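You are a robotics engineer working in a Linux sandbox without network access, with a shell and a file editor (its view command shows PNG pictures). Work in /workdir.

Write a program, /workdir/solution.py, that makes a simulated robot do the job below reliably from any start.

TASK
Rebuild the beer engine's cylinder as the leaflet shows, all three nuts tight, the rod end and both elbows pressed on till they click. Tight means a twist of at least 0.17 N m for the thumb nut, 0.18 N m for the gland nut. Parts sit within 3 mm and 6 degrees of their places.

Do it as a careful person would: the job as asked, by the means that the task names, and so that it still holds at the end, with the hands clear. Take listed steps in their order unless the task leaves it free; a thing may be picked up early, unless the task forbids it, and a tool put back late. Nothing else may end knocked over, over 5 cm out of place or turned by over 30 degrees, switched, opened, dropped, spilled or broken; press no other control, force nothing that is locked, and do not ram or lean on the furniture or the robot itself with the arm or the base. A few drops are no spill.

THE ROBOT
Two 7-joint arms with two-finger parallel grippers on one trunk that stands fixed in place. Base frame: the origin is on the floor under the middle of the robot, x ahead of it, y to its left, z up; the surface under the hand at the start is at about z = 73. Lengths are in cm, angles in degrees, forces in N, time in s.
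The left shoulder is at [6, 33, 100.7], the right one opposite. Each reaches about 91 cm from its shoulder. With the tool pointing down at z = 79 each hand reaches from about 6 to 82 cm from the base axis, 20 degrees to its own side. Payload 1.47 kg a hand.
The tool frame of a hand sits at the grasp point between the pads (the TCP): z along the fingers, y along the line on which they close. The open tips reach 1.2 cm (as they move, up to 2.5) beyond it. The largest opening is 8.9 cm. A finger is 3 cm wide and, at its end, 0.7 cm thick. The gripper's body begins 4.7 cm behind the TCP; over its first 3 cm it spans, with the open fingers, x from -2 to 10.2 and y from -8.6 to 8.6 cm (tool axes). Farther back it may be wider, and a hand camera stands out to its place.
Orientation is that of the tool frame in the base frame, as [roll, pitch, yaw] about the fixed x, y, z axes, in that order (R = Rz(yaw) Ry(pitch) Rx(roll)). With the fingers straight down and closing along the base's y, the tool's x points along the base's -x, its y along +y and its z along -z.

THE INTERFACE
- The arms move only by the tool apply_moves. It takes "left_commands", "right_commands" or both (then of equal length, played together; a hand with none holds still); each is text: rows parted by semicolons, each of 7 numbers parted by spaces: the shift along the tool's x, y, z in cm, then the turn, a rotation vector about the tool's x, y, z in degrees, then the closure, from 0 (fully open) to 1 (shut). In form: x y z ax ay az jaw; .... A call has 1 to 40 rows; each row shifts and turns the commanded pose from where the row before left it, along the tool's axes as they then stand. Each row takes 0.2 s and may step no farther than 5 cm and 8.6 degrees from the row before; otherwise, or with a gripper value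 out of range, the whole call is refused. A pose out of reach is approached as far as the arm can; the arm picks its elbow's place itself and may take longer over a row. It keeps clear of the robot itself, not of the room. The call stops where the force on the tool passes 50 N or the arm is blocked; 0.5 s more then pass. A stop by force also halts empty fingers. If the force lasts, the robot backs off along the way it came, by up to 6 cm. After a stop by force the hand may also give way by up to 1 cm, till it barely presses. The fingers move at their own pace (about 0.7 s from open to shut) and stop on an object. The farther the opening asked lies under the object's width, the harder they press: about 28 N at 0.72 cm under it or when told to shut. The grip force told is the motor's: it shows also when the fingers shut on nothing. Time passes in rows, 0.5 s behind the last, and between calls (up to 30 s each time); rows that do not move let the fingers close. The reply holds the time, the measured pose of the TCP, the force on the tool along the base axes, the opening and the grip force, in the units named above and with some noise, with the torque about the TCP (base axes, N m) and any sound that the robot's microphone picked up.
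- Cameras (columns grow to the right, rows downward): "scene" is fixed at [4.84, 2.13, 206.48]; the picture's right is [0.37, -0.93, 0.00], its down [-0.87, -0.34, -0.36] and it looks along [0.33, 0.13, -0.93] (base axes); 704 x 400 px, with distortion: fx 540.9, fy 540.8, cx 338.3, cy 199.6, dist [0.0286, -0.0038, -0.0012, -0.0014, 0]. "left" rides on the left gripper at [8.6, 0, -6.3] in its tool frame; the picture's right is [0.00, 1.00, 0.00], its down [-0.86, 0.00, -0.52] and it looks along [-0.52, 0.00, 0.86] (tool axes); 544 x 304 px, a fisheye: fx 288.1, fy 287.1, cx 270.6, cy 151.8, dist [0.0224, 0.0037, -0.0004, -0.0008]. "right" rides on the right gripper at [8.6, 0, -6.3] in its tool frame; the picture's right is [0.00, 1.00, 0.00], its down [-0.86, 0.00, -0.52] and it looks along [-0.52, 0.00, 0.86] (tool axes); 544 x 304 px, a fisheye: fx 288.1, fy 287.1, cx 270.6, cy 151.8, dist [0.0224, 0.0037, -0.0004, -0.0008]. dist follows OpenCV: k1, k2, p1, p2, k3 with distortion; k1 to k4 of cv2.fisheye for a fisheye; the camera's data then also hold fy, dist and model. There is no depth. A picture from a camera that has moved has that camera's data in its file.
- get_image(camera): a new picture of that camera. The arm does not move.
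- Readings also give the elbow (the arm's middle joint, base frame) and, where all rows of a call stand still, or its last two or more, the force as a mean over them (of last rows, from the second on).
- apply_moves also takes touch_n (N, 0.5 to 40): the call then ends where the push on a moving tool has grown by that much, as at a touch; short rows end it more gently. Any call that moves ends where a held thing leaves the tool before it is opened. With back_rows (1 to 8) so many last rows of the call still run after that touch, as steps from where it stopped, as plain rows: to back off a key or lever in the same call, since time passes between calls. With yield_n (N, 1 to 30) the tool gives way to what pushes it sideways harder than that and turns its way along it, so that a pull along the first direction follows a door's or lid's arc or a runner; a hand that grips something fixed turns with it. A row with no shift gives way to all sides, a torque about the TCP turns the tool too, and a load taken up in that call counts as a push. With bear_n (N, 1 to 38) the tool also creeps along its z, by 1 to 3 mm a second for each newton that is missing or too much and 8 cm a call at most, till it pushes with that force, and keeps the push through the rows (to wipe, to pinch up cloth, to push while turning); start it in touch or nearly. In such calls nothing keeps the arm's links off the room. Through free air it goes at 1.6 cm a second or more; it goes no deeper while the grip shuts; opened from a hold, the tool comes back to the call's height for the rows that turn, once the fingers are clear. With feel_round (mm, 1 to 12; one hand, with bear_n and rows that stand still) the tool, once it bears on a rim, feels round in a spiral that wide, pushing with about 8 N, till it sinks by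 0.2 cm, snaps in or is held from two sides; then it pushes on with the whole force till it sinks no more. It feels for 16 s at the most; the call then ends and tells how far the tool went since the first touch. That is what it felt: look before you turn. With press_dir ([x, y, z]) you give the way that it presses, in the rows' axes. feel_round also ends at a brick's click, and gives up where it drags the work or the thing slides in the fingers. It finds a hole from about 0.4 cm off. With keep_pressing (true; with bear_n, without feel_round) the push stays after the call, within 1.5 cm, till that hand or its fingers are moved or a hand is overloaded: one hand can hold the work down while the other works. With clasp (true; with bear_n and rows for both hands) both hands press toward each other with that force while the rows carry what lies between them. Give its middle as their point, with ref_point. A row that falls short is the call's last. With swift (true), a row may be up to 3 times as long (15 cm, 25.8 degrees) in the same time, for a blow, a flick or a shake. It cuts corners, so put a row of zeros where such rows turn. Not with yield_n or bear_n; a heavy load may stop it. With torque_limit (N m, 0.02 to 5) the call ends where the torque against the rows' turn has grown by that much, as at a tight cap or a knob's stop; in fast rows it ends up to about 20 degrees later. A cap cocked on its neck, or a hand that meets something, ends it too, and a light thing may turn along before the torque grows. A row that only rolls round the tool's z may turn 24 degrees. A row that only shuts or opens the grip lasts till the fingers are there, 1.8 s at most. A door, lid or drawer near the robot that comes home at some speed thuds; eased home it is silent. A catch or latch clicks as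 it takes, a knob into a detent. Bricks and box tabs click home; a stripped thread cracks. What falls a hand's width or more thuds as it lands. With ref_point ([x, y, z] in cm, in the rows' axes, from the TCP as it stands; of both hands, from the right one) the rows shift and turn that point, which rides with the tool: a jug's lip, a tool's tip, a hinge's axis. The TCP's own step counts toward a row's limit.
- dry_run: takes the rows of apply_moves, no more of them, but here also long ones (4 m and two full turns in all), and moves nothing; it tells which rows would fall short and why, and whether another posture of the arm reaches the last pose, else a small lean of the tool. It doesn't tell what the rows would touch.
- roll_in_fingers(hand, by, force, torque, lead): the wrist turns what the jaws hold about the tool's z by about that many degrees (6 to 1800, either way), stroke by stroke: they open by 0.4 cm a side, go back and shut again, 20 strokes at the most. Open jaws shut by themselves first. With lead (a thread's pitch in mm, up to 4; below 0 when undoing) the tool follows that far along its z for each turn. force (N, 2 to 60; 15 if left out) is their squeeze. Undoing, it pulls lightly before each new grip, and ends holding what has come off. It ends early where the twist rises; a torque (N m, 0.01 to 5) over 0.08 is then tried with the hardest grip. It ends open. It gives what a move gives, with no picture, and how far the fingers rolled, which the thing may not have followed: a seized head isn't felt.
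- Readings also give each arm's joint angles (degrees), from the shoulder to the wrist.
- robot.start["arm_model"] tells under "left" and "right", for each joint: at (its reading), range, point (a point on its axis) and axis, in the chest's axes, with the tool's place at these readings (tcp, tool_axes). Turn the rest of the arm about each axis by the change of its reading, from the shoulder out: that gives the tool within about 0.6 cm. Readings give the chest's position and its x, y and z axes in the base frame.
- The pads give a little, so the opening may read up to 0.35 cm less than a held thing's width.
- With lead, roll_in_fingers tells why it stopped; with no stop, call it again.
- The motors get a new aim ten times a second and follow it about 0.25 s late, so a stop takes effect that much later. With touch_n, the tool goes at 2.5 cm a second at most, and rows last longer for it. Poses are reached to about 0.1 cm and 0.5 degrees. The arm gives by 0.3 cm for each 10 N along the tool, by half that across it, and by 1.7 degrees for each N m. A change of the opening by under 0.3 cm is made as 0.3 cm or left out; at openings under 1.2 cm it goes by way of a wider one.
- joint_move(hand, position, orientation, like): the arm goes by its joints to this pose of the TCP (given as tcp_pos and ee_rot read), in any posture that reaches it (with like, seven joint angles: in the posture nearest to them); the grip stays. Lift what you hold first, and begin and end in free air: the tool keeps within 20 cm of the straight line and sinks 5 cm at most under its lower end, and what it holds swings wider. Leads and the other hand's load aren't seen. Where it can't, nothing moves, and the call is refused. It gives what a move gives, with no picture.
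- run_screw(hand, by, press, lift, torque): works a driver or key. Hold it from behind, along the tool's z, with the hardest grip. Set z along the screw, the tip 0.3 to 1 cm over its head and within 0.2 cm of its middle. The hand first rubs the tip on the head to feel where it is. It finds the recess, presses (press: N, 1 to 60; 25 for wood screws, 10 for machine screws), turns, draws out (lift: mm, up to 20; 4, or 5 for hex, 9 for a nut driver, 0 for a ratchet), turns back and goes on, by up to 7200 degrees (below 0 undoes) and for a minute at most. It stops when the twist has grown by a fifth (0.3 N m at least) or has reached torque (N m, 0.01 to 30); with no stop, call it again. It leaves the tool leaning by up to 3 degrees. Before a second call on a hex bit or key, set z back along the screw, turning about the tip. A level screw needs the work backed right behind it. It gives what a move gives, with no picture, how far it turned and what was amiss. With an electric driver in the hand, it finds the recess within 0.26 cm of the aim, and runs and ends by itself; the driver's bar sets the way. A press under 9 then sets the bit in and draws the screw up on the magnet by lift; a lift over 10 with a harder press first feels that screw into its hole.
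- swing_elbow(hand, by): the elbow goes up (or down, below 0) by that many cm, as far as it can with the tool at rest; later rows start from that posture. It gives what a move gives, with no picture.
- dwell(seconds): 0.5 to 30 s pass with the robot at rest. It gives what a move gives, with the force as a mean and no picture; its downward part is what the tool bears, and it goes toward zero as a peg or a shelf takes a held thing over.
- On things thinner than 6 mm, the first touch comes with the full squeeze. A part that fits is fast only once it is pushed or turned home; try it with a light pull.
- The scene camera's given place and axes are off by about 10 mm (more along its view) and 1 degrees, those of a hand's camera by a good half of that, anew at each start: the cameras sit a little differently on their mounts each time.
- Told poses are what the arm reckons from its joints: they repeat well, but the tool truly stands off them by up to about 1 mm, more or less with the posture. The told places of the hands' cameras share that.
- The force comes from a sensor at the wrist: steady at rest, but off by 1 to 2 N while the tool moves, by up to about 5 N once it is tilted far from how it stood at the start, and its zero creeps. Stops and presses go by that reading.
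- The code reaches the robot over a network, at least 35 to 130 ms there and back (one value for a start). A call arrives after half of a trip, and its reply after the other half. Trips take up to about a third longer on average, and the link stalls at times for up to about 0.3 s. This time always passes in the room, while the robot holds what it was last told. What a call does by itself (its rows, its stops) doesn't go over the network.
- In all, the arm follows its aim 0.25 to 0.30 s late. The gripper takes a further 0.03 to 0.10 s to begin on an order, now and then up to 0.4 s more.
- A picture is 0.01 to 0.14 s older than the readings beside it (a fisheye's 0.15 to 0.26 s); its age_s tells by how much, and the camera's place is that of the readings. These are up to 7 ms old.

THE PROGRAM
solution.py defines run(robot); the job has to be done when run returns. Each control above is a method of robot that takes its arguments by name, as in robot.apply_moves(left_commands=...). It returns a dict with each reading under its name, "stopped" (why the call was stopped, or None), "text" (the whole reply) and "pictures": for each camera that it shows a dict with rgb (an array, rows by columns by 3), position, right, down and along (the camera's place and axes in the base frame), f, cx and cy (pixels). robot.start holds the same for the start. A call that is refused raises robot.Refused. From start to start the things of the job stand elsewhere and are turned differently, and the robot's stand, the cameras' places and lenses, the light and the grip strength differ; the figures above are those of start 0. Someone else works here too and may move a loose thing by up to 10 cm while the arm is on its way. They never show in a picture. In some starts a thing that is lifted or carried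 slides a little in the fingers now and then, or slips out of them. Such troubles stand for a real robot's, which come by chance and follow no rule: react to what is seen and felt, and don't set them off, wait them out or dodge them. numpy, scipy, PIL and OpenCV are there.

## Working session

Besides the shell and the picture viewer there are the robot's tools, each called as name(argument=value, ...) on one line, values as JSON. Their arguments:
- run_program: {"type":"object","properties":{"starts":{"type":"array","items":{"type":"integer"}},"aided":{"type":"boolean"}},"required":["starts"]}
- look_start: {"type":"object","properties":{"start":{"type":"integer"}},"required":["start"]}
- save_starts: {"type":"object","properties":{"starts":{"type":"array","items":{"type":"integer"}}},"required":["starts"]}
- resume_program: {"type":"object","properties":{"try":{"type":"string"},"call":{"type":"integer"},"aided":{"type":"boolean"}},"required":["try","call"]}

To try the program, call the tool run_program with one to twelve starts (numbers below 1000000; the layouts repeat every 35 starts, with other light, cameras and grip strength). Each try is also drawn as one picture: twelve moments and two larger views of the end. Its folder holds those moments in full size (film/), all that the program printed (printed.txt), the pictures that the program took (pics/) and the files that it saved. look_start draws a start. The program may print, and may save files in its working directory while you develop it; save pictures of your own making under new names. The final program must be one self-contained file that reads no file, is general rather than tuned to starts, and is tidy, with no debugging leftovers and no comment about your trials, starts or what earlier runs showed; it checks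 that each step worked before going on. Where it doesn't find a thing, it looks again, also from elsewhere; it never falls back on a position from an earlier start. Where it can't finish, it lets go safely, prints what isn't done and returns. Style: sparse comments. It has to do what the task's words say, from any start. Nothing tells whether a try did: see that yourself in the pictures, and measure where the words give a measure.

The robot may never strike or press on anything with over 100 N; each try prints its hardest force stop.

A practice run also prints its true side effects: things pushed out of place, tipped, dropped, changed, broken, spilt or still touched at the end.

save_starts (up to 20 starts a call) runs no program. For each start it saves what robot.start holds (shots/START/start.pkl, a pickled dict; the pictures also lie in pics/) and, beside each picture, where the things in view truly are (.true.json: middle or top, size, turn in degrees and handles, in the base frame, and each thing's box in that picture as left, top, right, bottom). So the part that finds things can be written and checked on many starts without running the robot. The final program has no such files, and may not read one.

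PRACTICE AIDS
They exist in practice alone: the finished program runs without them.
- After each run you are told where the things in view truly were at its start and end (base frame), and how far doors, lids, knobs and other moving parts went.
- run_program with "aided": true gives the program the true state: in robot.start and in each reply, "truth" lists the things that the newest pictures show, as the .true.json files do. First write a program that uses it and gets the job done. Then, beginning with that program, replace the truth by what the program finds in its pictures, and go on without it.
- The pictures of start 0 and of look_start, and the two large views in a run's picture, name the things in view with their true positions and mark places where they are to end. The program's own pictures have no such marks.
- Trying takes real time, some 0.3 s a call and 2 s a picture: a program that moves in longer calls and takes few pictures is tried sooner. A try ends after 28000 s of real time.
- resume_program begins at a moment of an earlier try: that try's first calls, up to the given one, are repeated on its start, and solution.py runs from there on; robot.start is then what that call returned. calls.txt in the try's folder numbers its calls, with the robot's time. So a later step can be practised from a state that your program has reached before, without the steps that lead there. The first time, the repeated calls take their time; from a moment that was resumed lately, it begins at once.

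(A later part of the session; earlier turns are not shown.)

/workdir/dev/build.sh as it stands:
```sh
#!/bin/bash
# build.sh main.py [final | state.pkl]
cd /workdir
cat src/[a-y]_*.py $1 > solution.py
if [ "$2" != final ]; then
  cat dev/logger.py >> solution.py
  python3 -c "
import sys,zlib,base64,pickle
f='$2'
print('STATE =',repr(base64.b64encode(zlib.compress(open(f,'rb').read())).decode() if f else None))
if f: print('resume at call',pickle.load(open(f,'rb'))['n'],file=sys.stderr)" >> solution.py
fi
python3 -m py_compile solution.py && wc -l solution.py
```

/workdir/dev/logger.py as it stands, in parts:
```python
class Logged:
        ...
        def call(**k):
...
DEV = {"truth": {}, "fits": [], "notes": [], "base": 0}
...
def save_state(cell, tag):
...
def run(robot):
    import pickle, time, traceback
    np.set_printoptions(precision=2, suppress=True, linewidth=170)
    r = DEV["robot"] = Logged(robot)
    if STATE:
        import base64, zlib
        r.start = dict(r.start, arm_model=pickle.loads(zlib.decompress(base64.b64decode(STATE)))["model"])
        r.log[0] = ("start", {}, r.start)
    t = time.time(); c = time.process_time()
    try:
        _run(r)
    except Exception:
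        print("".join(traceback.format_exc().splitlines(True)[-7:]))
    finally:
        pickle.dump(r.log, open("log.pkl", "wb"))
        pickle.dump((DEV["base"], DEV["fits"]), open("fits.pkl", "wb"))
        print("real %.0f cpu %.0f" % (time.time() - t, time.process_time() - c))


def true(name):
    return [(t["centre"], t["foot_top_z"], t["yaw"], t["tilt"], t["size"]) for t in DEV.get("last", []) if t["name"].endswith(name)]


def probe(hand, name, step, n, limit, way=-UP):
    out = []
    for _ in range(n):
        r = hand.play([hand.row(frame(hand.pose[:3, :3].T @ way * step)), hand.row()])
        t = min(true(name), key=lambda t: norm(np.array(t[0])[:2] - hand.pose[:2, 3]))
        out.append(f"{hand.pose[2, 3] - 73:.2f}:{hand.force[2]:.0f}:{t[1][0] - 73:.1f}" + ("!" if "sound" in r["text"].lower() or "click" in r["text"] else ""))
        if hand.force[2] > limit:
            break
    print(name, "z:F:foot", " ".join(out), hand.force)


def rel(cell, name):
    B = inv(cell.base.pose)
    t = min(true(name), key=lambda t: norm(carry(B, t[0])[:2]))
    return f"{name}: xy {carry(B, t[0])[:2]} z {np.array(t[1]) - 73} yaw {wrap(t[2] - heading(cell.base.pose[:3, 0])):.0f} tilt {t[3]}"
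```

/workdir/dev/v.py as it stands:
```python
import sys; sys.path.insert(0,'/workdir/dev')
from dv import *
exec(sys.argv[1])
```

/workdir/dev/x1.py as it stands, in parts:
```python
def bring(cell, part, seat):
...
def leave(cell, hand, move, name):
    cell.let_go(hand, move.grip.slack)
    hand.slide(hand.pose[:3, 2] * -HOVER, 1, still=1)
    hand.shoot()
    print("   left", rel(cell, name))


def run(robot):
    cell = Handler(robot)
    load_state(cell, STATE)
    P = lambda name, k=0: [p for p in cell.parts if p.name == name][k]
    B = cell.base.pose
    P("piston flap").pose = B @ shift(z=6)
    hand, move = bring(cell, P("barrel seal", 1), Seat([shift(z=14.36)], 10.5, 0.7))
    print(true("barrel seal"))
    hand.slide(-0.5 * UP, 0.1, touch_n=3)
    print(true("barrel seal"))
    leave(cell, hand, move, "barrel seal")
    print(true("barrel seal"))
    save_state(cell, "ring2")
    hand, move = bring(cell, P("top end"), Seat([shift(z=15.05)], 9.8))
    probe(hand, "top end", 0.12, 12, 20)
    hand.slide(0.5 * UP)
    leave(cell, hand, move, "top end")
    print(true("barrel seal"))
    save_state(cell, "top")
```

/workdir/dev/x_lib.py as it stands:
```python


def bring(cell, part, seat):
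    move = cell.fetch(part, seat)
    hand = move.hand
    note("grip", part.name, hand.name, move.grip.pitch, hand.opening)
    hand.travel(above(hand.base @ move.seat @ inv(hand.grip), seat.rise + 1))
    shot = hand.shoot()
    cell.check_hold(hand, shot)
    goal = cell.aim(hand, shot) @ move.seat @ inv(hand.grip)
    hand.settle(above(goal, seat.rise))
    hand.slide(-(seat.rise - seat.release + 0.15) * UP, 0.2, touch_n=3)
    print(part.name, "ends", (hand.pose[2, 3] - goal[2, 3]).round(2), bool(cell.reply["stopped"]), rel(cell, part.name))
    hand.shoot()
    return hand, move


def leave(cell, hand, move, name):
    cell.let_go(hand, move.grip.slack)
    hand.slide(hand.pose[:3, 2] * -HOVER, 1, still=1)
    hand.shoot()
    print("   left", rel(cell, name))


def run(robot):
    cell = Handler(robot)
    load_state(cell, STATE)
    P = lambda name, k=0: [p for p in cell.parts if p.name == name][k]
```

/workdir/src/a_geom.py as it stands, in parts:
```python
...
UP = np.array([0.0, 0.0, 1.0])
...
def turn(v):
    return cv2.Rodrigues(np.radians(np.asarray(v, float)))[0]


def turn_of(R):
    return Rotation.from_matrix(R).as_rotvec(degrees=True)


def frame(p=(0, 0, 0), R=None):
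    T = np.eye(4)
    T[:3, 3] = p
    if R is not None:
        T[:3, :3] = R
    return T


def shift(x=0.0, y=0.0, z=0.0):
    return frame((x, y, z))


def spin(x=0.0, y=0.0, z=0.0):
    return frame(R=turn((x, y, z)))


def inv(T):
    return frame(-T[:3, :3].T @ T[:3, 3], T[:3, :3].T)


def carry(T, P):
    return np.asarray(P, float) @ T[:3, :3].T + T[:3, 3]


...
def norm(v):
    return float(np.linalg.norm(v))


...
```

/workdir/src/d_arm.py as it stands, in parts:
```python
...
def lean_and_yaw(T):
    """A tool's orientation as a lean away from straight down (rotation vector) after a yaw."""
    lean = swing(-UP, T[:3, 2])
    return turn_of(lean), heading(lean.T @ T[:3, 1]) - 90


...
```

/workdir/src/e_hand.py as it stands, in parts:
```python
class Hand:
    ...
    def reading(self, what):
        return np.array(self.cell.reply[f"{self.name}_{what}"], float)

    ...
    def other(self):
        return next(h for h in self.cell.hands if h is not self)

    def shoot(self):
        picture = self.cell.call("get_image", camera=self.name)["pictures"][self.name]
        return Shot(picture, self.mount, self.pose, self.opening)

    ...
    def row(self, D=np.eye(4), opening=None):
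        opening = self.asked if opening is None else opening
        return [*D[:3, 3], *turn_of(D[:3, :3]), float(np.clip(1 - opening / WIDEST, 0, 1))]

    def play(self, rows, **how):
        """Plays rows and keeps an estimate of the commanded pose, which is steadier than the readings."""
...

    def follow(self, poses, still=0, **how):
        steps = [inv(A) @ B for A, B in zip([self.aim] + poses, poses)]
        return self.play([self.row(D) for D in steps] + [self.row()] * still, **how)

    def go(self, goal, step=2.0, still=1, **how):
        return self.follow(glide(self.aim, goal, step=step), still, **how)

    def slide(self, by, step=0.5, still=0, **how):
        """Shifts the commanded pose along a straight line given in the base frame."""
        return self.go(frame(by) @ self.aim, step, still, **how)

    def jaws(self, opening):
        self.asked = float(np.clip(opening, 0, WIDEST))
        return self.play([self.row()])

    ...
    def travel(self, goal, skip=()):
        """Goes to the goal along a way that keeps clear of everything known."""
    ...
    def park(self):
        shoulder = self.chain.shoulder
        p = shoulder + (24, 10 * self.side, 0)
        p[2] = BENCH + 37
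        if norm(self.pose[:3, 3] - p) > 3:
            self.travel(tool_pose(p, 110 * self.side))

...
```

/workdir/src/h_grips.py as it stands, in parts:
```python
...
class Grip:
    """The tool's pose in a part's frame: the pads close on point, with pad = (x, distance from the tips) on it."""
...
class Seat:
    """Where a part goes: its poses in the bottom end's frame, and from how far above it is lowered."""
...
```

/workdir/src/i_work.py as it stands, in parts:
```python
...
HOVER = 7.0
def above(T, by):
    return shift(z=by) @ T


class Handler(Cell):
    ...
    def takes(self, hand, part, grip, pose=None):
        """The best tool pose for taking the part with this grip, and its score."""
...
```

resume_program(try="012_start35", call=163, aided=true)

```text
start 35: the program ran to its end; ended at 347 s after 50 calls; force stops 0; side effects: none; picture: runs/013_start35/film.png
truly, at the start (base frame, cm): inlet valve middle [47.2, 40.0, 74.4], turned -147.0 degrees; barrel seal middle [41.7, 14.6, 73.3], turned 73.0 degrees; barrel seal middle [57.6, 29.5, 73.3], turned -148.0 degrees; cylinder barrel middle [51.0, 47.3, 78.9], turned 37.0 degrees; piston middle [47.4, 28.6, 83.5], turned -165.0 degrees; piston flap middle [65.4, 31.5, 73.4], turned -110.0 degrees; top end middle [64.4, -8.4, 75.2], turned -97.0 degrees; rod seal middle [41.6, 36.3, 73.5], turned -23.0 degrees; thumb nut middle [52.0, -2.4, 73.9], turned -12.0 degrees; thumb nut middle [67.3, 16.7, 73.9], turned -175.0 degrees; gland nut middle [39.5, -9.5, 74.0], turned -113.0 degrees; rod end middle [42.1, 7.8, 73.9], turned 0.0 degrees; inlet elbow middle [40.5, -18.9, 73.7], turned -121.0 degrees; outlet elbow middle [31.7, 30.3, 73.7], turned 5.0 degrees
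truly, at the end (base frame, cm): barrel seal middle [55.8, 12.0, 76.6], turned -1.0 degrees; cylinder barrel middle [55.9, 12.0, 82.2], turned -53.0 degrees; piston middle [55.8, 12.0, 86.7], turned 165.0 degrees; top end middle [54.3, 12.0, 90.6], turned -90.0 degrees; rod seal middle [41.6, 36.3, 73.5], turned -23.0 degrees; thumb nut middle [52.0, -2.4, 73.9], turned -12.0 degrees; thumb nut middle [67.3, 16.7, 73.9], turned -175.0 degrees; gland nut middle [39.5, -9.5, 74.0], turned -113.0 degrees; rod end middle [42.1, 7.8, 73.9], turned 0.0 degrees; inlet elbow middle [40.5, -18.9, 73.7], turned -121.0 degrees; outlet elbow middle [31.7, 30.3, 73.7], turned 5.0 degrees; cylinder leaflet middle [84.3, 4.7, 86.3], turned -87.0 degrees; blue stopper middle [46.3, -58.5, 76.4], turned 90.0 degrees; red stopper middle [46.3, -64.5, 76.4], turned 90.0 degrees; red decanter middle [55.3, -61.0, 79.7], turned 90.0 degrees
barrel seal ends 0.57 False barrel seal: xy [-0.08 -0.02] z [3.2 4. ] yaw -1 tilt 0
[([55.8, 12.0, 76.6], [76.2, 77.0], -1.0, 0, [5.9, 5.9, 0.7]), ([55.8, 12.1, 88.4], [87.9, 88.8], -180.0, 1, [5.9, 5.9, 0.7])]
[([55.8, 12.0, 76.6], [76.2, 77.0], -1.0, 0, [5.9, 5.9, 0.7]), ([55.8, 12.1, 88.3], [87.9, 88.7], -180.0, 1, [5.9, 5.9, 0.7])]
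   left barrel seal: xy [-0.08 -0.02] z [3.2 4. ] yaw -1 tilt 0
[([55.8, 12.0, 76.6], [76.2, 77.0], -1.0, 0, [5.9, 5.9, 0.7]), ([55.8, 12.1, 88.3], [87.8, 88.8], 180.0, 2, [5.9, 5.9, 0.7])]
top end ends 0.6 True top end: xy [-1.48 -0.02] z [15.6 20.1] yaw -90 tilt 0
top end z:F:foot 18.34:0:15.6 18.32:2:15.6 18.28:3:15.5 18.25:5:15.5 18.21:6:15.4 18.17:9:15.4 18.14:10:15.4 17.98:7:15.2 17.95:12:15.2 17.93:12:15.1 17.92:13:15.1 17.91:15:15.1 [-7.2  1.4 15.2]
   left top end: xy [-1.58 -0.02] z [15.1 20. ] yaw -90 tilt 3
[([55.8, 12.0, 76.6], [76.2, 76.9], -1.0, 0, [5.9, 5.9, 0.7]), ([55.8, 12.0, 88.1], [87.6, 88.6], 180.0, 3, [5.9, 5.9, 0.7])]
real 205 cpu 2
```

```bash
cd /workdir && cat runs/013*/notes.txt | cut -c1-150; python3 dev/v.py "show_pics('013')"
```

```text
[166]   fit refit [ 0.01  0.1   0.    0.   -0.01  0.  ] n 226 share 0.92
[170] grip barrel seal left 50 0.48
[172]   fit check_hold [-0.06 -0.08  0.01 -0.44  0.19  0.  ] n 170 share 0.69
[172]   fit aim [ 0.05  0.06 -0.    0.05] n 173 share 0.71
[179]   ~ apply_moves stopped in row 4 (left hand): the force on the tool changed by as much as was asked; the commanded pose now lies on the row's li
[182] == state ring2
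[185]   fit refit [-0.07  0.03 -0.01 -0.11 -0.01  0.98] n 612 share 0.73
[189] grip top end left 0 3.0
[191]   fit check_hold [-0.02 -0.02 -0.01  0.45 -0.12 -0.08] n 829 share 0.66
[191]   fit aim [ 0.02  0.03 -0.   -0.  ] n 438 share 0.13
[196]   ~ apply_moves stopped in row 9 (left hand): the force on the tool changed by as much as was asked; the commanded pose now lies on the row's li
[213] == state top
```

View /tmp/m.png

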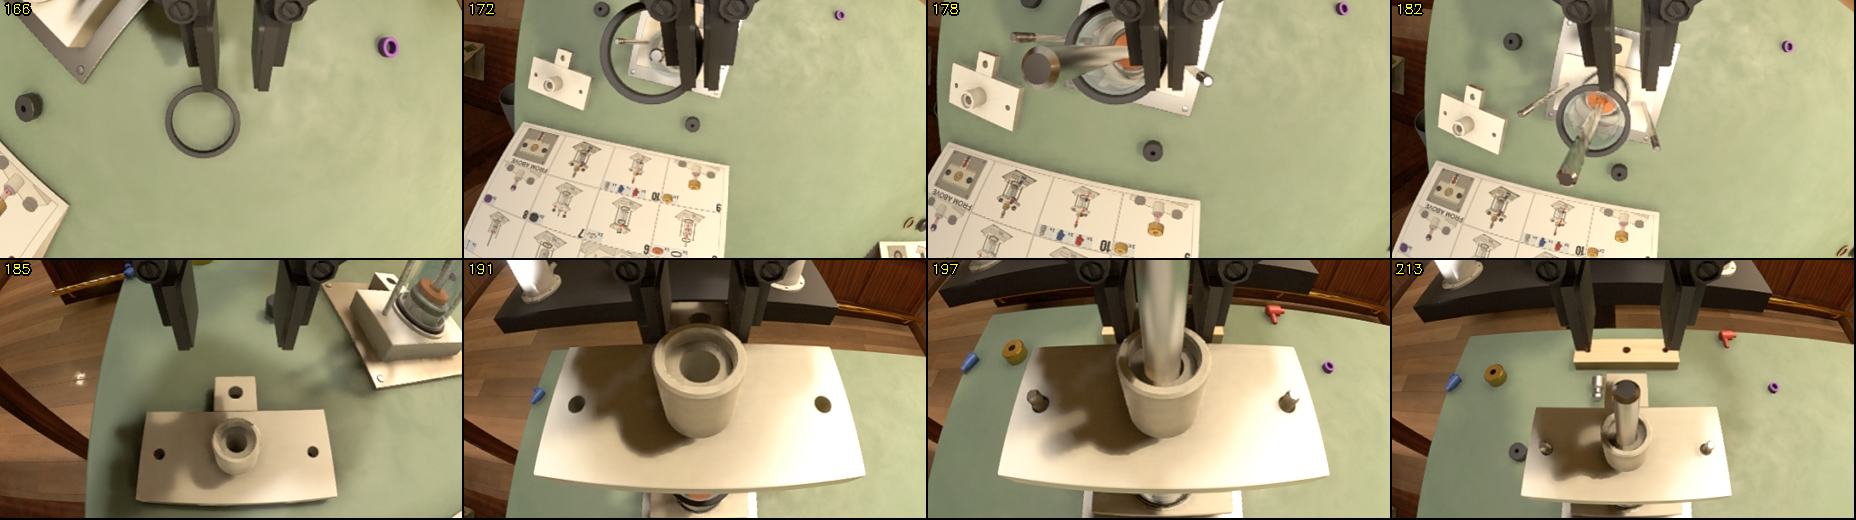

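```bash
cd /workdir && python3 - <<'EOF'
s=open('dev/x_lib.py').read()
s=s.replace('''def run(robot):''','''def tamp(cell, part, width, top, pitches, limit, name):
    best = None
    for hand in cell.workers:
        for pitch in pitches:
            for yaw in (0,) if part.round else range(0, 360, 30):
                corner = -1.45 * np.sign(pitch)
                grip = Grip(width, top * UP, yaw, pitch, (corner, 0), abs(pitch) / 45, 0)
                score, pose = cell.takes(hand, part, grip, hand.base @ inv(cell.base.pose) @ part.pose)
                if score > -9 and (best is None or score - grip.cost > best[0]):
                    best = score - grip.cost, hand, pose, pitch
    _, hand, pose, pitch = best
    print("tamp", hand.name, pitch)
    hand.other.park()
    hand.jaws(width)
    hand.travel(above(pose, 2) @ shift(z=-HOVER))
    hand.shoot()
    hand.go(above(pose, 2), 1)
    hand.slide(-3 * UP, 0.2, touch_n=3)
    probe(hand, name, 0.15, 20, limit)
    hand.slide(1.5 * UP)
    hand.go(above(pose, 2) @ shift(z=-HOVER))
    hand.shoot()


def run(robot):''')
open('dev/x_lib.py','w').write(s)
s=open('dev/logger.py').read()
s=s.replace('''t = min(true(name), key=lambda t: norm(np.array(t[0])[:2] - hand.pose[:2, 3]))''','''t = min(true(name) or [((0, 0, 0), (73, 73), 0, 0)], key=lambda t: norm(np.array(t[0]) - hand.pose[:3, 3]))''')
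s=s.replace('''t = min(true(name), key=lambda t: norm(carry(B, t[0])[:2]))''','''if not true(name): return name + " unseen"
    t = min(true(name), key=lambda t: norm(carry(B, t[0])[:2]) - 0.3 * t[0][2])''')
s=s.replace('''("!" if "sound" in r["text"].lower() or "click" in r["text"] else "")''','''("!" + r["text"].split("heard:")[1].split("\\n")[0] if "heard" in r["text"] else "")''')
open('dev/logger.py','w').write(s)
EOF
cat dev/x_lib.py > dev/x1.py; cat >> dev/x1.py <<'EOF'
    B = cell.base.pose
    ring = P("barrel seal", 1)
    ring.pose = B @ shift(z=14.4)
    tamp(cell, ring, 4.95, 0.7, (30, 40, 50), 25, "barrel seal")
    print(rel(cell, "barrel seal"))
    save_state(cell, "ring2")
    hand, move = bring(cell, P("top end"), Seat([shift(z=15.05)], 9.8))
    leave(cell, hand, move, "top end")
    P("top end").pose = B @ shift(z=15.05)
    tamp(cell, P("top end"), 1.5, 4.35, (0,), 20, "top end")
    print(rel(cell, "top end"))
    save_state(cell, "top")
    hand, move = bring(cell, P("thumb nut"), Seat([shift(y=y, z=17.3) for y in (5, -5)], 1.0, rolls=(-40, -20, 0, 20, 40)))
    save_state(cell, "nut")
    probe(hand, "thumb nut", 0.1, 10, 8)
    print(true("thumb nut"))
EOF
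bash dev/build.sh dev/x1.py runs/013_start35/state_ring2.pkl
```

```text
1757 solution.pyresume at call 182
```

resume_program(try="013_start35", call=182, aided=true)

```text
start 35: the program ran to its end; ended at 411 s after 75 calls; force stops 0; side effects: cyl nut is still touched; picture: runs/014_start35/film.png
truly, at the start (base frame, cm): inlet valve middle [47.2, 40.0, 74.4], turned -147.0 degrees; barrel seal middle [41.7, 14.6, 73.3], turned 73.0 degrees; barrel seal middle [57.6, 29.5, 73.3], turned -148.0 degrees; cylinder barrel middle [51.0, 47.3, 78.9], turned 37.0 degrees; piston middle [47.4, 28.6, 83.5], turned -165.0 degrees; piston flap middle [65.4, 31.5, 73.4], turned -110.0 degrees; top end middle [64.4, -8.4, 75.2], turned -97.0 degrees; rod seal middle [41.6, 36.3, 73.5], turned -23.0 degrees; thumb nut middle [52.0, -2.4, 73.9], turned -12.0 degrees; thumb nut middle [67.3, 16.7, 73.9], turned -175.0 degrees; gland nut middle [39.5, -9.5, 74.0], turned -113.0 degrees; rod end middle [42.1, 7.8, 73.9], turned 0.0 degrees; inlet elbow middle [40.5, -18.9, 73.7], turned -121.0 degrees; outlet elbow middle [31.7, 30.3, 73.7], turned 5.0 degrees
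truly, at the end (base frame, cm): barrel seal middle [55.9, 12.0, 76.6], turned -1.0 degrees; cylinder barrel middle [55.9, 12.0, 82.2], turned -52.0 degrees; piston middle [55.9, 12.0, 86.7], turned 165.0 degrees; piston flap middle [55.8, 12.0, 79.4], turned -165.0 degrees; top end middle [54.4, 12.0, 90.3], turned -90.0 degrees; rod seal middle [41.6, 36.3, 73.5], turned -23.0 degrees; thumb nut middle [52.0, -2.4, 73.9], turned -12.0 degrees; thumb nut middle [55.8, 17.0, 91.0], turned -70.0 degrees; gland nut middle [39.5, -9.5, 74.0], turned -113.0 degrees; rod end middle [42.1, 7.8, 73.9], turned 0.0 degrees; inlet elbow middle [40.5, -18.9, 73.7], turned -121.0 degrees; outlet elbow middle [31.7, 30.3, 73.7], turned 5.0 degrees; cylinder leaflet middle [84.3, 4.7, 86.3], turned -87.0 degrees; blue stopper middle [46.3, -58.5, 76.4], turned 90.0 degrees; red stopper middle [46.3, -64.5, 76.4], turned 90.0 degrees; red decanter middle [55.3, -61.0, 79.7], turned 90.0 degrees
tamp left 40
barrel seal z:F:foot 18.32:2:14.8 18.29:5:14.8 18.23:8:14.8 18.21:10:14.8 18.19:13:14.7 18.18:16:14.7 17.74:10:14.4 17.74:11:14.4 17.72:14:14.4 17.71:16:14.4 17.70:20:14.4 17.70:23:14.4 17.69:25:14.4 17.69:29:14.4 [-7.   2.9 28.8]
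barrel seal: xy [0.02 0.08] z [14.4 15.1] yaw 179 tilt 0
top end ends 0.07 True top end: xy [-1.58 -0.02] z [15.1 19.5] yaw -90 tilt 0
   left top end: xy [-1.58 -0.02] z [15.1 19.5] yaw -90 tilt 0
tamp left 0
top end z:F:foot 21.97:2:15.1 21.96:6:15.1 21.97:7:15.1 21.99:10:15.1 21.98:11:15.1 21.98:14:15.1 21.98:16:15.1 21.98:18:15.1 21.97:21:15.1 [-5.3  2.  21.1]
top end: xy [-1.48 -0.02] z [15.1 19.5] yaw -90 tilt 0
thumb nut ends -0.09 False thumb nut: xy [-0.09  4.98] z [17.2 19. ] yaw -70 tilt 0
thumb nut z:F:foot 20.13:0:17.1 20.12:2:17.1 20.12:4:17.1 20.12:6:17.1 20.12:8:17.1 20.12:10:17.1 [-3.9  1.3  9.7]
[([52.0, -2.4, 73.9], [73.0, 74.8], -12.0, 0, [2.5, 2.5, 1.8]), ([55.8, 17.0, 91.0], [90.1, 91.9], -70.0, 0, [2.5, 2.5, 1.8])]
real 200 cpu 3
```

```bash
cd /workdir && cat dev/x_lib.py > dev/x1.py; cat >> dev/x1.py <<'EOF'
    hand = cell.hands[0]
    hand.asked = 1.5
    def show(tag, r):
        t = max(true("thumb nut"), key=lambda t: t[0][2])
        extra = [l for l in r["text"].split("\n") if not l.startswith(("left_", "right_", "time", "chest", "left joints", "right joints")) and l.strip()]
        print(tag, "t", r["time"], "z %.2f" % (hand.pose[2, 3] - 73), "yaw %.0f" % lean_and_yaw(hand.pose)[1], "op", hand.opening, hand.reading("grasp_force"), "F", hand.force, "Mz", hand.reading("moment")[2], "nut", t[1][0], t[2], t[3], " | ".join(extra)[:230])
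    show("start", cell.reply)
    hand.slide(0.0 * UP, still=1)
    hand.shoot()
    shut, wide = 1.5, 3.2
    def roll(a, dz=0, opening=None):
        n = math.ceil(abs(a) / 22)
        return [hand.row(frame((0, 0, dz / n), turn((0, 0, a / n))), opening)] * n
    show("turn", hand.play(roll(40) + [hand.row()], torque_limit=0.2))
    for k in range(3):
        show("back", hand.play([hand.row(opening=wide)] + roll(-80, 0, wide) + [hand.row(opening=shut)]))
        show("turn", hand.play(roll(80, 0.022) + [hand.row()], torque_limit=0.2))
    show("back", hand.play([hand.row(opening=wide)] + roll(-80, 0, wide) + [hand.row(opening=shut)]))
    show("roll", cell.call("roll_in_fingers", hand="left", by=70, force=15, torque=0.25, lead=1.0))
    hand.shoot()
EOF
bash dev/build.sh dev/x1.py runs/014_start35/state_nut.pkl
```

```text
1761 solution.pyresume at call 251
```

resume_program(try="014_start35", call=251, aided=true)

```text
start 35: the program ran to its end; ended at 405 s after 0 calls; force stops 0; side effects: cyl nut is still touched; picture: runs/015_start35/film.png
truly, at the start (base frame, cm): inlet valve middle [47.2, 40.0, 74.4], turned -147.0 degrees; barrel seal middle [41.7, 14.6, 73.3], turned 73.0 degrees; barrel seal middle [57.6, 29.5, 73.3], turned -148.0 degrees; cylinder barrel middle [51.0, 47.3, 78.9], turned 37.0 degrees; piston middle [47.4, 28.6, 83.5], turned -165.0 degrees; piston flap middle [65.4, 31.5, 73.4], turned -110.0 degrees; top end middle [64.4, -8.4, 75.2], turned -97.0 degrees; rod seal middle [41.6, 36.3, 73.5], turned -23.0 degrees; thumb nut middle [52.0, -2.4, 73.9], turned -12.0 degrees; thumb nut middle [67.3, 16.7, 73.9], turned -175.0 degrees; gland nut middle [39.5, -9.5, 74.0], turned -113.0 degrees;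 rod end middle [42.1, 7.8, 73.9], turned 0.0 degrees; inlet elbow middle [40.5, -18.9, 73.7], turned -121.0 degrees; outlet elbow middle [31.7, 30.3, 73.7], turned 5.0 degrees
truly, at the end (base frame, cm): barrel seal middle [55.9, 12.0, 76.6], turned -1.0 degrees; cylinder barrel middle [55.9, 12.0, 82.2], turned -52.0 degrees; piston middle [55.9, 12.0, 86.7], turned 165.0 degrees; piston flap middle [55.8, 12.0, 79.4], turned -165.0 degrees; top end middle [54.4, 12.0, 90.3], turned -90.0 degrees; rod seal middle [41.6, 36.3, 73.5], turned -23.0 degrees; thumb nut middle [52.0, -2.4, 73.9], turned -12.0 degrees; thumb nut middle [55.8, 17.0, 91.1], turned -70.0 degrees; gland nut middle [39.5, -9.5, 74.0], turned -113.0 degrees; rod end middle [42.1, 7.8, 73.9], turned 0.0 degrees; inlet elbow middle [40.5, -18.9, 73.7], turned -121.0 degrees; outlet elbow middle [31.7, 30.3, 73.7], turned 5.0 degrees; cylinder leaflet middle [84.3, 4.7, 86.3], turned -87.0 degrees; blue stopper middle [46.3, -58.5, 76.4], turned 90.0 degrees; red stopper middle [46.3, -64.5, 76.4], turned 90.0 degrees; red decanter middle [55.3, -61.0, 79.7], turned 90.0 degrees
    ~~~~^^^
  File "solution.py", line 1602, in run
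    show("start", cell.reply)
    ~~~~^^^^^^^^^^^^^^^^^^^^^
  File "solution.py", line 1599, in show
    t = max(true("thumb nut"), key=lambda t: t[0][2])
ValueError: max() iterable argument is empty

real 0 cpu 0
```

```bash
cd /workdir && python3 - <<'EOF'
s=open('dev/logger.py').read()
s=s.replace('''    t = time.time(); c = time.process_time()''','''    DEV["last"] = r.start.get("truth") or []
    t = time.time(); c = time.process_time()''')
open('dev/logger.py','w').write(s)
s=open('dev/x1.py').read()
s=s.replace('''    show("start", cell.reply)
    hand.slide(0.0 * UP, still=1)
    hand.shoot()
''','''    hand.shoot()
    show("start", hand.slide(-0.08 * UP, still=1))
''')
open('dev/x1.py','w').write(s)
EOF
bash dev/build.sh dev/x1.py runs/014_start35/state_nut.pkl
```

```text
1761 solution.pyresume at call 251
```

resume_program(try="014_start35", call=251, aided=true)

```text
start 35: the program ran to its end; ended at 429 s after 12 calls; force stops 0; side effects: none; picture: runs/016_start35/film.png
truly, at the start (base frame, cm): inlet valve middle [47.2, 40.0, 74.4], turned -147.0 degrees; barrel seal middle [41.7, 14.6, 73.3], turned 73.0 degrees; barrel seal middle [57.6, 29.5, 73.3], turned -148.0 degrees; cylinder barrel middle [51.0, 47.3, 78.9], turned 37.0 degrees; piston middle [47.4, 28.6, 83.5], turned -165.0 degrees; piston flap middle [65.4, 31.5, 73.4], turned -110.0 degrees; top end middle [64.4, -8.4, 75.2], turned -97.0 degrees; rod seal middle [41.6, 36.3, 73.5], turned -23.0 degrees; thumb nut middle [52.0, -2.4, 73.9], turned -12.0 degrees; thumb nut middle [67.3, 16.7, 73.9], turned -175.0 degrees; gland nut middle [39.5, -9.5, 74.0], turned -113.0 degrees; rod end middle [42.1, 7.8, 73.9], turned 0.0 degrees; inlet elbow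 middle [40.5, -18.9, 73.7], turned -121.0 degrees; outlet elbow middle [31.7, 30.3, 73.7], turned 5.0 degrees
truly, at the end (base frame, cm): barrel seal middle [55.9, 12.0, 76.6], turned -1.0 degrees; cylinder barrel middle [55.9, 12.0, 82.2], turned -52.0 degrees; piston middle [55.9, 12.0, 86.7], turned 165.0 degrees; piston flap middle [55.8, 12.0, 79.4], turned -165.0 degrees; top end middle [54.4, 12.0, 90.3], turned -90.0 degrees; rod seal middle [41.6, 36.3, 73.5], turned -23.0 degrees; thumb nut middle [52.0, -2.4, 73.9], turned -12.0 degrees; thumb nut middle [55.8, 17.0, 90.9], turned -61.0 degrees; gland nut middle [39.5, -9.5, 74.0], turned -113.0 degrees; rod end middle [42.1, 7.8, 73.9], turned 0.0 degrees; inlet elbow middle [40.5, -18.9, 73.7], turned -121.0 degrees; outlet elbow middle [31.7, 30.3, 73.7], turned 5.0 degrees; cylinder leaflet middle [84.3, 4.7, 86.3], turned -87.0 degrees; blue stopper middle [46.3, -58.5, 76.4], turned 90.0 degrees; red stopper middle [46.3, -64.5, 76.4], turned 90.0 degrees; red decanter middle [55.3, -61.0, 79.7], turned 90.0 degrees
start t 405.8 z 20.14 yaw -90 op 2.44 27.4 F [-0.9  0.3 -0.8] Mz 0.0 nut 90.1 -70.0 0 
turn t 407.0 z 20.12 yaw -130 op 2.44 27.2 F [-0.5  0.  -0.5] Mz 0.02 nut 90.1 -110.0 0 
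back t 409.6 z 20.15 yaw -50 op 2.48 25.7 F [-0.6 -0.2 -0.1] Mz 0.03 nut 90.1 -110.0 0 
turn t 411.2 z 20.13 yaw -130 op 2.48 26.3 F [-0.2  0.4 -0.4] Mz 0.01 nut 90.0 170.0 0 
back t 413.8 z 20.07 yaw -50 op 2.48 24.2 F [ 1.6 -0.4 -0.1] Mz 0.01 nut 90.0 170.0 0 
turn t 415.4 z 20.04 yaw -130 op 2.44 24.7 F [-2.5 -0.4  0. ] Mz -0.01 nut 90.0 90.0 0 
back t 418.0 z 20.05 yaw -50 op 2.44 24.3 F [ 0.   0.3 -0.2] Mz 0.03 nut 90.0 89.0 0 
turn t 419.6 z 20.02 yaw -130 op 2.44 24.4 F [-0.4  0.2 -0.2] Mz -0.01 nut 90.0 9.0 0 
back t 422.2 z 20.00 yaw -50 op 2.48 26.1 F [ 0.8 -0.2 -0.2] Mz 0.01 nut 90.0 9.0 0 
roll t 429.2 z 19.98 yaw -120 op 3.81 0.1 F [-0.2  0.3 -0.3] Mz 0.01 nut 90.0 -61.0 0 fingers rolled: 70.0 | strokes: 2
real 33 cpu 0
```

```bash
cd /workdir && python3 - <<'EOF'
s=open('dev/x1.py').read()
s=s[:s.index('    show("turn", hand.play(roll(40)')]+'''    hand.play(roll(40))
    for k in range(40):
        hand.play([hand.row(opening=wide)] + roll(-80, 0, wide) + [hand.row(opening=shut)])
        r = hand.play([hand.row(frame((0, 0, 0.003), turn((0, 0, 8))))] * 10 + [hand.row()], torque_limit=0.06)
        if k % 4 == 0 or r["stopped"]: show(f"turn {k}", r)
        if r["stopped"]: break
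    save_state(cell, "snug")
    out = []
    for k in range(25):
        r = hand.play([hand.row(spin(z=2)), hand.row(), hand.row()])
        out.append("%.0f:%.2f:%.0f" % (lean_and_yaw(hand.pose)[1], hand.reading("moment")[2], max(true("thumb nut"), key=lambda t: t[0][2])[2]))
        if "heard" in r["text"]: show("x", r)
    print(*out)
    show("end", r)
'''
open('dev/x1.py','w').write(s)
EOF
bash dev/build.sh dev/x1.py runs/014_start35/state_nut.pkl
```

```text
1768 solution.pyresume at call 251
```

resume_program(try="014_start35", call=251, aided=true)

```text
start 35: the program ran to its end; ended at 603 s after 88 calls; force stops 0; side effects: cyl nut is still touched; picture: runs/017_start35/film.png
truly, at the start (base frame, cm): inlet valve middle [47.2, 40.0, 74.4], turned -147.0 degrees; barrel seal middle [41.7, 14.6, 73.3], turned 73.0 degrees; barrel seal middle [57.6, 29.5, 73.3], turned -148.0 degrees; cylinder barrel middle [51.0, 47.3, 78.9], turned 37.0 degrees; piston middle [47.4, 28.6, 83.5], turned -165.0 degrees; piston flap middle [65.4, 31.5, 73.4], turned -110.0 degrees; top end middle [64.4, -8.4, 75.2], turned -97.0 degrees; rod seal middle [41.6, 36.3, 73.5], turned -23.0 degrees; thumb nut middle [52.0, -2.4, 73.9], turned -12.0 degrees; thumb nut middle [67.3, 16.7, 73.9], turned -175.0 degrees; gland nut middle [39.5, -9.5, 74.0], turned -113.0 degrees; rod end middle [42.1, 7.8, 73.9], turned 0.0 degrees; inlet elbow middle [40.5, -18.9, 73.7], turned -121.0 degrees; outlet elbow middle [31.7, 30.3, 73.7], turned 5.0 degrees
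truly, at the end (base frame, cm): barrel seal middle [55.9, 12.0, 76.6], turned -1.0 degrees; cylinder barrel middle [55.9, 12.0, 82.2], turned -52.0 degrees; piston middle [55.8, 12.1, 86.7], turned 165.0 degrees; piston flap middle [55.8, 12.0, 79.4], turned -165.0 degrees; top end middle [54.3, 12.1, 90.5], turned -90.0 degrees; rod seal middle [41.6, 36.3, 73.5], turned -23.0 degrees; thumb nut middle [52.0, -2.4, 73.9], turned -12.0 degrees; thumb nut middle [55.8, 17.0, 90.3], turned 12.0 degrees; gland nut middle [39.5, -9.5, 74.0], turned -113.0 degrees; rod end middle [42.1, 7.8, 73.9], turned 0.0 degrees; inlet elbow middle [40.5, -18.9, 73.7], turned -121.0 degrees; outlet elbow middle [31.7, 30.3, 73.7], turned 5.0 degrees; cylinder leaflet middle [84.3, 4.7, 86.3], turned -87.0 degrees; blue stopper middle [46.3, -58.5, 76.4], turned 90.0 degrees; red stopper middle [46.3, -64.5, 76.4], turned 90.0 degrees; red decanter middle [55.3, -61.0, 79.7], turned 90.0 degrees
start t 405.8 z 20.14 yaw -90 op 2.44 27.4 F [-0.9  0.2 -0.6] Mz 0.0 nut 90.1 -70.0 0 
turn 0 t 412.2 z 20.13 yaw -130 op 2.48 26.0 F [0.  0.4 0. ] Mz -0.02 nut 90.0 170.0 0 
turn 4 t 433.9 z 20.13 yaw -130 op 2.48 24.7 F [ 0.3  0.1 -0.4] Mz 0.02 nut 89.9 -151.0 0 
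turn 8 t 455.9 z 20.18 yaw -130 op 2.44 23.9 F [ 0.3  0.1 -0.4] Mz -0.02 nut 89.9 -113.0 0 
turn 12 t 477.6 z 20.09 yaw -130 op 2.48 26.3 F [-0.3  0.5 -0.5] Mz -0.01 nut 89.8 -74.0 0 
turn 16 t 499.6 z 20.11 yaw -130 op 2.48 24.5 F [-0.2  0.1 -0.7] Mz -0.02 nut 89.7 -34.0 0 
turn 20 t 522.1 z 20.07 yaw -130 op 2.41 23.9 F [ 0.7 -0.5 -2.7] Mz -0.02 nut 89.6 5.0 0 
turn 24 t 546.3 z 20.13 yaw -130 op 2.48 23.1 F [ 0.  -0.1 -0.6] Mz -0.02 nut 89.5 44.0 0 
turn 28 t 568.3 z 20.14 yaw -130 op 2.48 25.2 F [-0.2 -0.1 -0.3] Mz -0.02 nut 89.4 83.0 0 
turn 29 t 572.7 z 20.14 yaw -72 op 2.44 24.1 F [ 0.1 -0.2 -0.5] Mz -0.02 nut 89.4 61.0 0 stopped in row 4 (left hand): the torque grew by the amount asked; the commanded pose is now the measured one
-74:0.04:59 -77:0.04:57 -78:0.03:55 -81:0.03:53 -83:0.04:51 -84:0.05:49 -86:0.04:47 -88:0.05:45 -90:0.05:43 -92:0.03:41 -94:0.03:39 -96:0.01:37 -98:0.02:35 -100:0.03:33 -103:0.04:31 -104:0.03:29 -106:0.03:27 -108:0.00:25 -110:0.05:23 -112:0.03:21 -114:0.04:19 -116:0.04:17 -118:0.04:15 -120:0.04:13 -122:0.04:12
end t 602.9 z 20.12 yaw -122 op 2.44 23.6 F [ 0.1  0.1 -0.4] Mz 0.04 nut 89.4 12.0 0 
real 376 cpu 0
```

```bash
cd /workdir && python3 dev/v.py "
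truths('017','top end'); log=load_log('017')
print([(i+251,r['left_moment'][2],[t['foot_top_z'][0] for t in r['truth'] if t['name']=='thumb nut' and t['centre'][2]>80]) for i,(n,k,r) in enumerate(log) if 'torque_limit' in k])
print(log[-1][2]['text'])"
cat dev/x_lib.py > dev/x1.py; cat >> dev/x1.py <<'EOF'
    hand = cell.hands[1]
    for row in ([0, 0, 0.004, 0, 0, 0], [0, 0, 0.006, 0, 0, 0], [0, 0.014, 0, 0, 0, 0], [0, 0.104, 0, 0, 0, 0], [0, 0, 0, 0.04, 0, 0], [0, 0, 0, 0.06, 0, 0], [0, 0, 0, 0, 0.14, 0], [0, 0, 0, 0, 0, 0.24], [0, 0, 0, 0, 0, 0.004]):
        A = hand.pose
        hand.play([row + [0]] * 40)
        D = inv(A) @ hand.pose
        print(row, D[:3, 3], turn_of(D[:3, :3]))
EOF
bash dev/build.sh dev/x1.py runs/014_start35/state_nut.pkl
```

```text
251 start [([54.4, 12.0, 90.3], -90.0, 0)]
306 apply_moves [([54.4, 12.0, 90.3], -90.0, 1)]
308 apply_moves [([54.4, 12.0, 90.4], -89.0, 2)]
310 apply_moves [([54.4, 12.1, 90.4], -89.0, 3)]
312 apply_moves [([54.3, 12.1, 90.5], -89.0, 4)]
325 apply_moves [([54.3, 12.1, 90.5], -90.0, 4)]
[(256, -0.02, [90.0]), (258, 0.03, [90.0]), (260, 0.01, [90.0]), (262, -0.01, [90.0]), (264, 0.02, [89.9]), (266, 0.01, [89.9]), (268, -0.01, [89.9]), (270, 0.01, [89.9]), (272, -0.02, [89.9]), (274, -0.02, [89.8]), (276, 0.01, [89.8]), (278, -0.02, [89.8]), (280, -0.01, [89.8]), (282, -0.02, [89.7]), (284, 0.01, [89.7]), (286, -0.02, [89.7]), (288, -0.02, [89.7]), (290, -0.01, [89.7]), (292, -0.02, [89.6]), (294, -0.02, [89.6]), (296, -0.02, [89.6]), (298, 0.03, [89.6]), (300, -0.02, [89.5]), (302, 0.02, [89.5]), (304, -0.02, [89.5]), (306, -0.02, [89.5]), (308, 0.01, [89.5]), (310, -0.02, [89.4]), (312, -0.02, [89.4]), (314, -0.02, [89.4])]
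time: 602.9
left_tcp_pos: [55.72, 16.95, 93.12]
left_ee_rot: [180.0, -0.4, 57.8]
left_wrist_force: [0.1, 0.1, -0.4]
left_mean force: [0.04, 0.14, -0.34]
left_moment: [0.03, 0.01, 0.04]
left_opening: 2.44
left_grasp_force: 23.6
left_joint angles: [47.5, 13.7, -32.0, 108.4, 7.9, 60.1, 70.1]
left_elbow: [15.7, 26.61, 128.08]
right_tcp_pos: [30.04, -42.95, 109.93]
right_ee_rot: [179.8, 0.0, 70.1]
right_wrist_force: [-0.5, 0.6, 0.6]
right_mean force: [-0.5, 0.55, 0.57]
right_moment: [-0.09, -0.09, -0.01]
right_opening: 8.88
right_grasp_force: 0.0
right_joint angles: [-1.1, -43.6, -13.0, 130.3, -8.9, 92.4, -81.1]
right_elbow: [-10.49, -33.9, 125.41]
left joints allow a turn about the tool's z of: [250.0, -110.0]
chest position: [0.01, -0.01, 100.7]
chest axes: [[1.0, 0.0, 0.0], [0.0, 1.0, 0.0], [0.0, 0.0, 1.0]]
1748 solution.pyresume at call 251
```

resume_program(try="014_start35", call=251, aided=true)

```text
start 35: the program ran to its end; ended at 482 s after 9 calls; force stops 0; side effects: cyl nut is still touched; picture: runs/018_start35/film.png
truly, at the start (base frame, cm): inlet valve middle [47.2, 40.0, 74.4], turned -147.0 degrees; barrel seal middle [41.7, 14.6, 73.3], turned 73.0 degrees; barrel seal middle [57.6, 29.5, 73.3], turned -148.0 degrees; cylinder barrel middle [51.0, 47.3, 78.9], turned 37.0 degrees; piston middle [47.4, 28.6, 83.5], turned -165.0 degrees; piston flap middle [65.4, 31.5, 73.4], turned -110.0 degrees; top end middle [64.4, -8.4, 75.2], turned -97.0 degrees; rod seal middle [41.6, 36.3, 73.5], turned -23.0 degrees; thumb nut middle [52.0, -2.4, 73.9], turned -12.0 degrees; thumb nut middle [67.3, 16.7, 73.9], turned -175.0 degrees; gland nut middle [39.5, -9.5, 74.0], turned -113.0 degrees; rod end middle [42.1,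 7.8, 73.9], turned 0.0 degrees; inlet elbow middle [40.5, -18.9, 73.7], turned -121.0 degrees; outlet elbow middle [31.7, 30.3, 73.7], turned 5.0 degrees
truly, at the end (base frame, cm): barrel seal middle [55.9, 12.0, 76.6], turned -1.0 degrees; cylinder barrel middle [55.9, 12.0, 82.2], turned -52.0 degrees; piston middle [55.9, 12.0, 86.7], turned 165.0 degrees; piston flap middle [55.8, 12.0, 79.4], turned -165.0 degrees; top end middle [54.4, 12.0, 90.3], turned -90.0 degrees; rod seal middle [41.6, 36.3, 73.5], turned -23.0 degrees; thumb nut middle [52.0, -2.4, 73.9], turned -12.0 degrees; thumb nut middle [55.8, 17.0, 91.1], turned -70.0 degrees; gland nut middle [39.5, -9.5, 74.0], turned -113.0 degrees; rod end middle [42.1, 7.8, 73.9], turned 0.0 degrees; inlet elbow middle [40.5, -18.9, 73.7], turned -121.0 degrees; outlet elbow middle [31.7, 30.3, 73.7], turned 5.0 degrees; cylinder leaflet middle [84.3, 4.7, 86.3], turned -87.0 degrees; blue stopper middle [46.3, -58.5, 76.4], turned 90.0 degrees; red stopper middle [46.3, -64.5, 76.4], turned 90.0 degrees; red decanter middle [55.3, -61.0, 79.7], turned 90.0 degrees
[0, 0, 0.004, 0, 0, 0] [0. 0. 0.] [0. 0. 0.]
[0, 0, 0.006, 0, 0, 0] [ 0.02 -0.02  0.39] [0. 0. 0.]
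[0, 0.014, 0, 0, 0, 0] [0.05 0.4  0.  ] [0. 0. 0.]
[0, 0.104, 0, 0, 0, 0] [-0.02  3.99 -0.03] [0. 0. 0.]
[0, 0, 0, 0.04, 0, 0] [0.   0.03 0.01] [ 1.6  0.1 -0. ]
[0, 0, 0, 0.06, 0, 0] [-0.02  0.02 -0.01] [2.2 0.  0. ]
[0, 0, 0, 0, 0.14, 0] [-0.01 -0.02  0.02] [0.28 5.22 0.16]
[0, 0, 0, 0, 0, 0.24] [ 0.01 -0.   -0.01] [0.04 0.43 9.56]
[0, 0, 0, 0, 0, 0.004] [ 0.   -0.   -0.01] [0. 0. 0.]
real 92 cpu 0
```

```bash
cd /workdir; for d in runs/008*; do stat -c '%y %n' $d/log.pkl; tail -1 $d/printed.txt; done; stat -c '%y %n' runs/007*/log.pkl runs/009*/log.pkl runs/008_start36/solution.py
```

```text
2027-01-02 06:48:56.486260121 +0000 runs/008_start36/log.pkl
real 71 cpu 4
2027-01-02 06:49:01.189274439 +0000 runs/008_start37/log.pkl
real 52 cpu 3
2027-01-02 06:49:20.514251516 +0000 runs/008_start38/log.pkl
real 73 cpu 5
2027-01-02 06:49:12.486097623 +0000 runs/008_start39/log.pkl
real 70 cpu 4
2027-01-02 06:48:34.544925556 +0000 runs/008_start40/log.pkl
real 68 cpu 4
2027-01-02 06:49:00.511379509 +0000 runs/008_start41/log.pkl
real 76 cpu 4
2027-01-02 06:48:31.468724753 +0000 runs/008_start42/log.pkl
real 66 cpu 4
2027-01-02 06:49:19.640976695 +0000 runs/008_start43/log.pkl
real 72 cpu 4
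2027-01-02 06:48:38.104725070 +0000 runs/008_start44/log.pkl
real 71 cpu 4
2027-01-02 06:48:55.519748701 +0000 runs/008_start45/log.pkl
real 73 cpu 5
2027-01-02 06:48:35.676724954 +0000 runs/008_start46/log.pkl
real 68 cpu 4
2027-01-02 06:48:35.285358990 +0000 runs/008_start47/log.pkl
real 50 cpu 3
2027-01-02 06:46:49.639935296 +0000 runs/007_start35/log.pkl
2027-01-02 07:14:55.524800481 +0000 runs/009_start35/log.pkl
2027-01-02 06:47:44.337563172 +0000 runs/008_start36/solution.py
```

```bash
cd /workdir && python3 - <<'EOF'
s=open('src/e_hand.py').read()
old=s[s.index('    def follow(self'):s.index('    def go(self')]
new='''    def rows(self, poses, start, opening=None):
        """Rows through the poses. The robot rounds shifts to 0.01 cm, so the rest is carried along."""
        rows = []
        for T in poses:
            D = inv(start) @ T
            D[:3, 3] = D[:3, 3].round(2)
            rows.append(self.row(D, opening))
            start = start @ D
        return rows

    def follow(self, poses, still=0, **how):
        return self.play(self.rows(poses, self.aim) + [self.row()] * still, **how)

'''
s=s.replace(old,new)
open('src/e_hand.py','w').write(s)
s=open('dev/x_lib.py').read()
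s=s.replace('''def run(robot):''','''def wind(cell, hand, name, width, span, strokes, lead, limit, first=False):
    def roll(a, dz=0, opening=None, step=22):
        n = math.ceil(abs(a) / step)
        return hand.rows([shift(z=dz * i / n) @ spin(z=a * i / n) for i in range(1, n + 1)], np.eye(4), opening)
    hand.asked, wide = width - 0.9, width + 0.7
    if first:
        hand.play(roll(span / 2))
    out = []
    for k in range(strokes):
        hand.play([hand.row(opening=wide)] + roll(-span, 0, wide) + [hand.row()])
        r = hand.play(roll(span, lead * span / 360, step=12) + [hand.row()], torque_limit=limit)
        t = min(true(name), key=lambda t: norm(np.array(t[0]) - hand.pose[:3, 3]))
        out.append("%.2f/%.1f" % (hand.reading("moment")[2], t[1][0] - 73))
        if r["stopped"]:
            break
    print(name, len(out), *out, hand.force, bool(r["stopped"]), rel(cell, "top end"))


def creep(cell, hand, name, n, limit, step=2):
    out = []
    for k in range(n):
        r = hand.play([hand.row(spin(z=step)), hand.row(), hand.row()])
        t = min(true(name), key=lambda t: norm(np.array(t[0]) - hand.pose[:3, 3]))
        out.append("%.0f:%.2f:%.0f" % (lean_and_yaw(hand.pose)[1], hand.reading("moment")[2], t[2]) + ("!" + r["text"].split("heard:")[1] if "heard" in r["text"] else ""))
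        if hand.reading("moment")[2] > limit:
            break
    print("creep", *out)


def run(robot):''')
open('dev/x_lib.py','w').write(s)
EOF
cat dev/x_lib.py > dev/x1.py; cat >> dev/x1.py <<'EOF'
    B = cell.base.pose
    R = (-40, -20, 0, 20, 40)
    hand, move = bring(cell, P("thumb nut"), Seat([shift(y=5, z=17.0)], 1.2, rolls=R))
    wind(cell, hand, "thumb nut", 2.43, 84, 22, 0.1, 0.15, True)
    first = hand.pose
    leave(cell, hand, move, "thumb nut")
    save_state(cell, "nut1")
    hand, move = bring(cell, P("thumb nut", 1), Seat([shift(y=-5, z=17.0)], 1.2, rolls=R))
    wind(cell, hand, "thumb nut", 2.43, 84, 40, 0.1, 0.1, True)
    creep(cell, hand, "thumb nut", 20, 0.3)
    print(rel(cell, "top end"))
    leave(cell, hand, move, "thumb nut")
    save_state(cell, "nut2")
    hand = cell.hands[0]
    hand.jaws(3.2)
    hand.travel(first @ shift(z=-4))
    hand.go(first, 0.5)
    wind(cell, hand, "thumb nut", 2.43, 84, 10, 0.1, 0.1)
    creep(cell, hand, "thumb nut", 20, 0.3)
    hand.jaws(3.2)
    hand.slide(7 * UP)
    print(rel(cell, "top end"), true("thumb nut"))
    save_state(cell, "nuts")
    hand, move = bring(cell, P("rod seal"), Seat([shift(z=19.0)], 5.8, 0.3))
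    probe(hand, "rod seal", 0.12, 8, 10)
    hand.slide(0.3 * UP)
    leave(cell, hand, move, "rod seal")
    save_state(cell, "seal")
EOF
bash dev/build.sh dev/x1.py runs/014_start35/state_top.pkl
```

```text
1808 solution.pyresume at call 239
```

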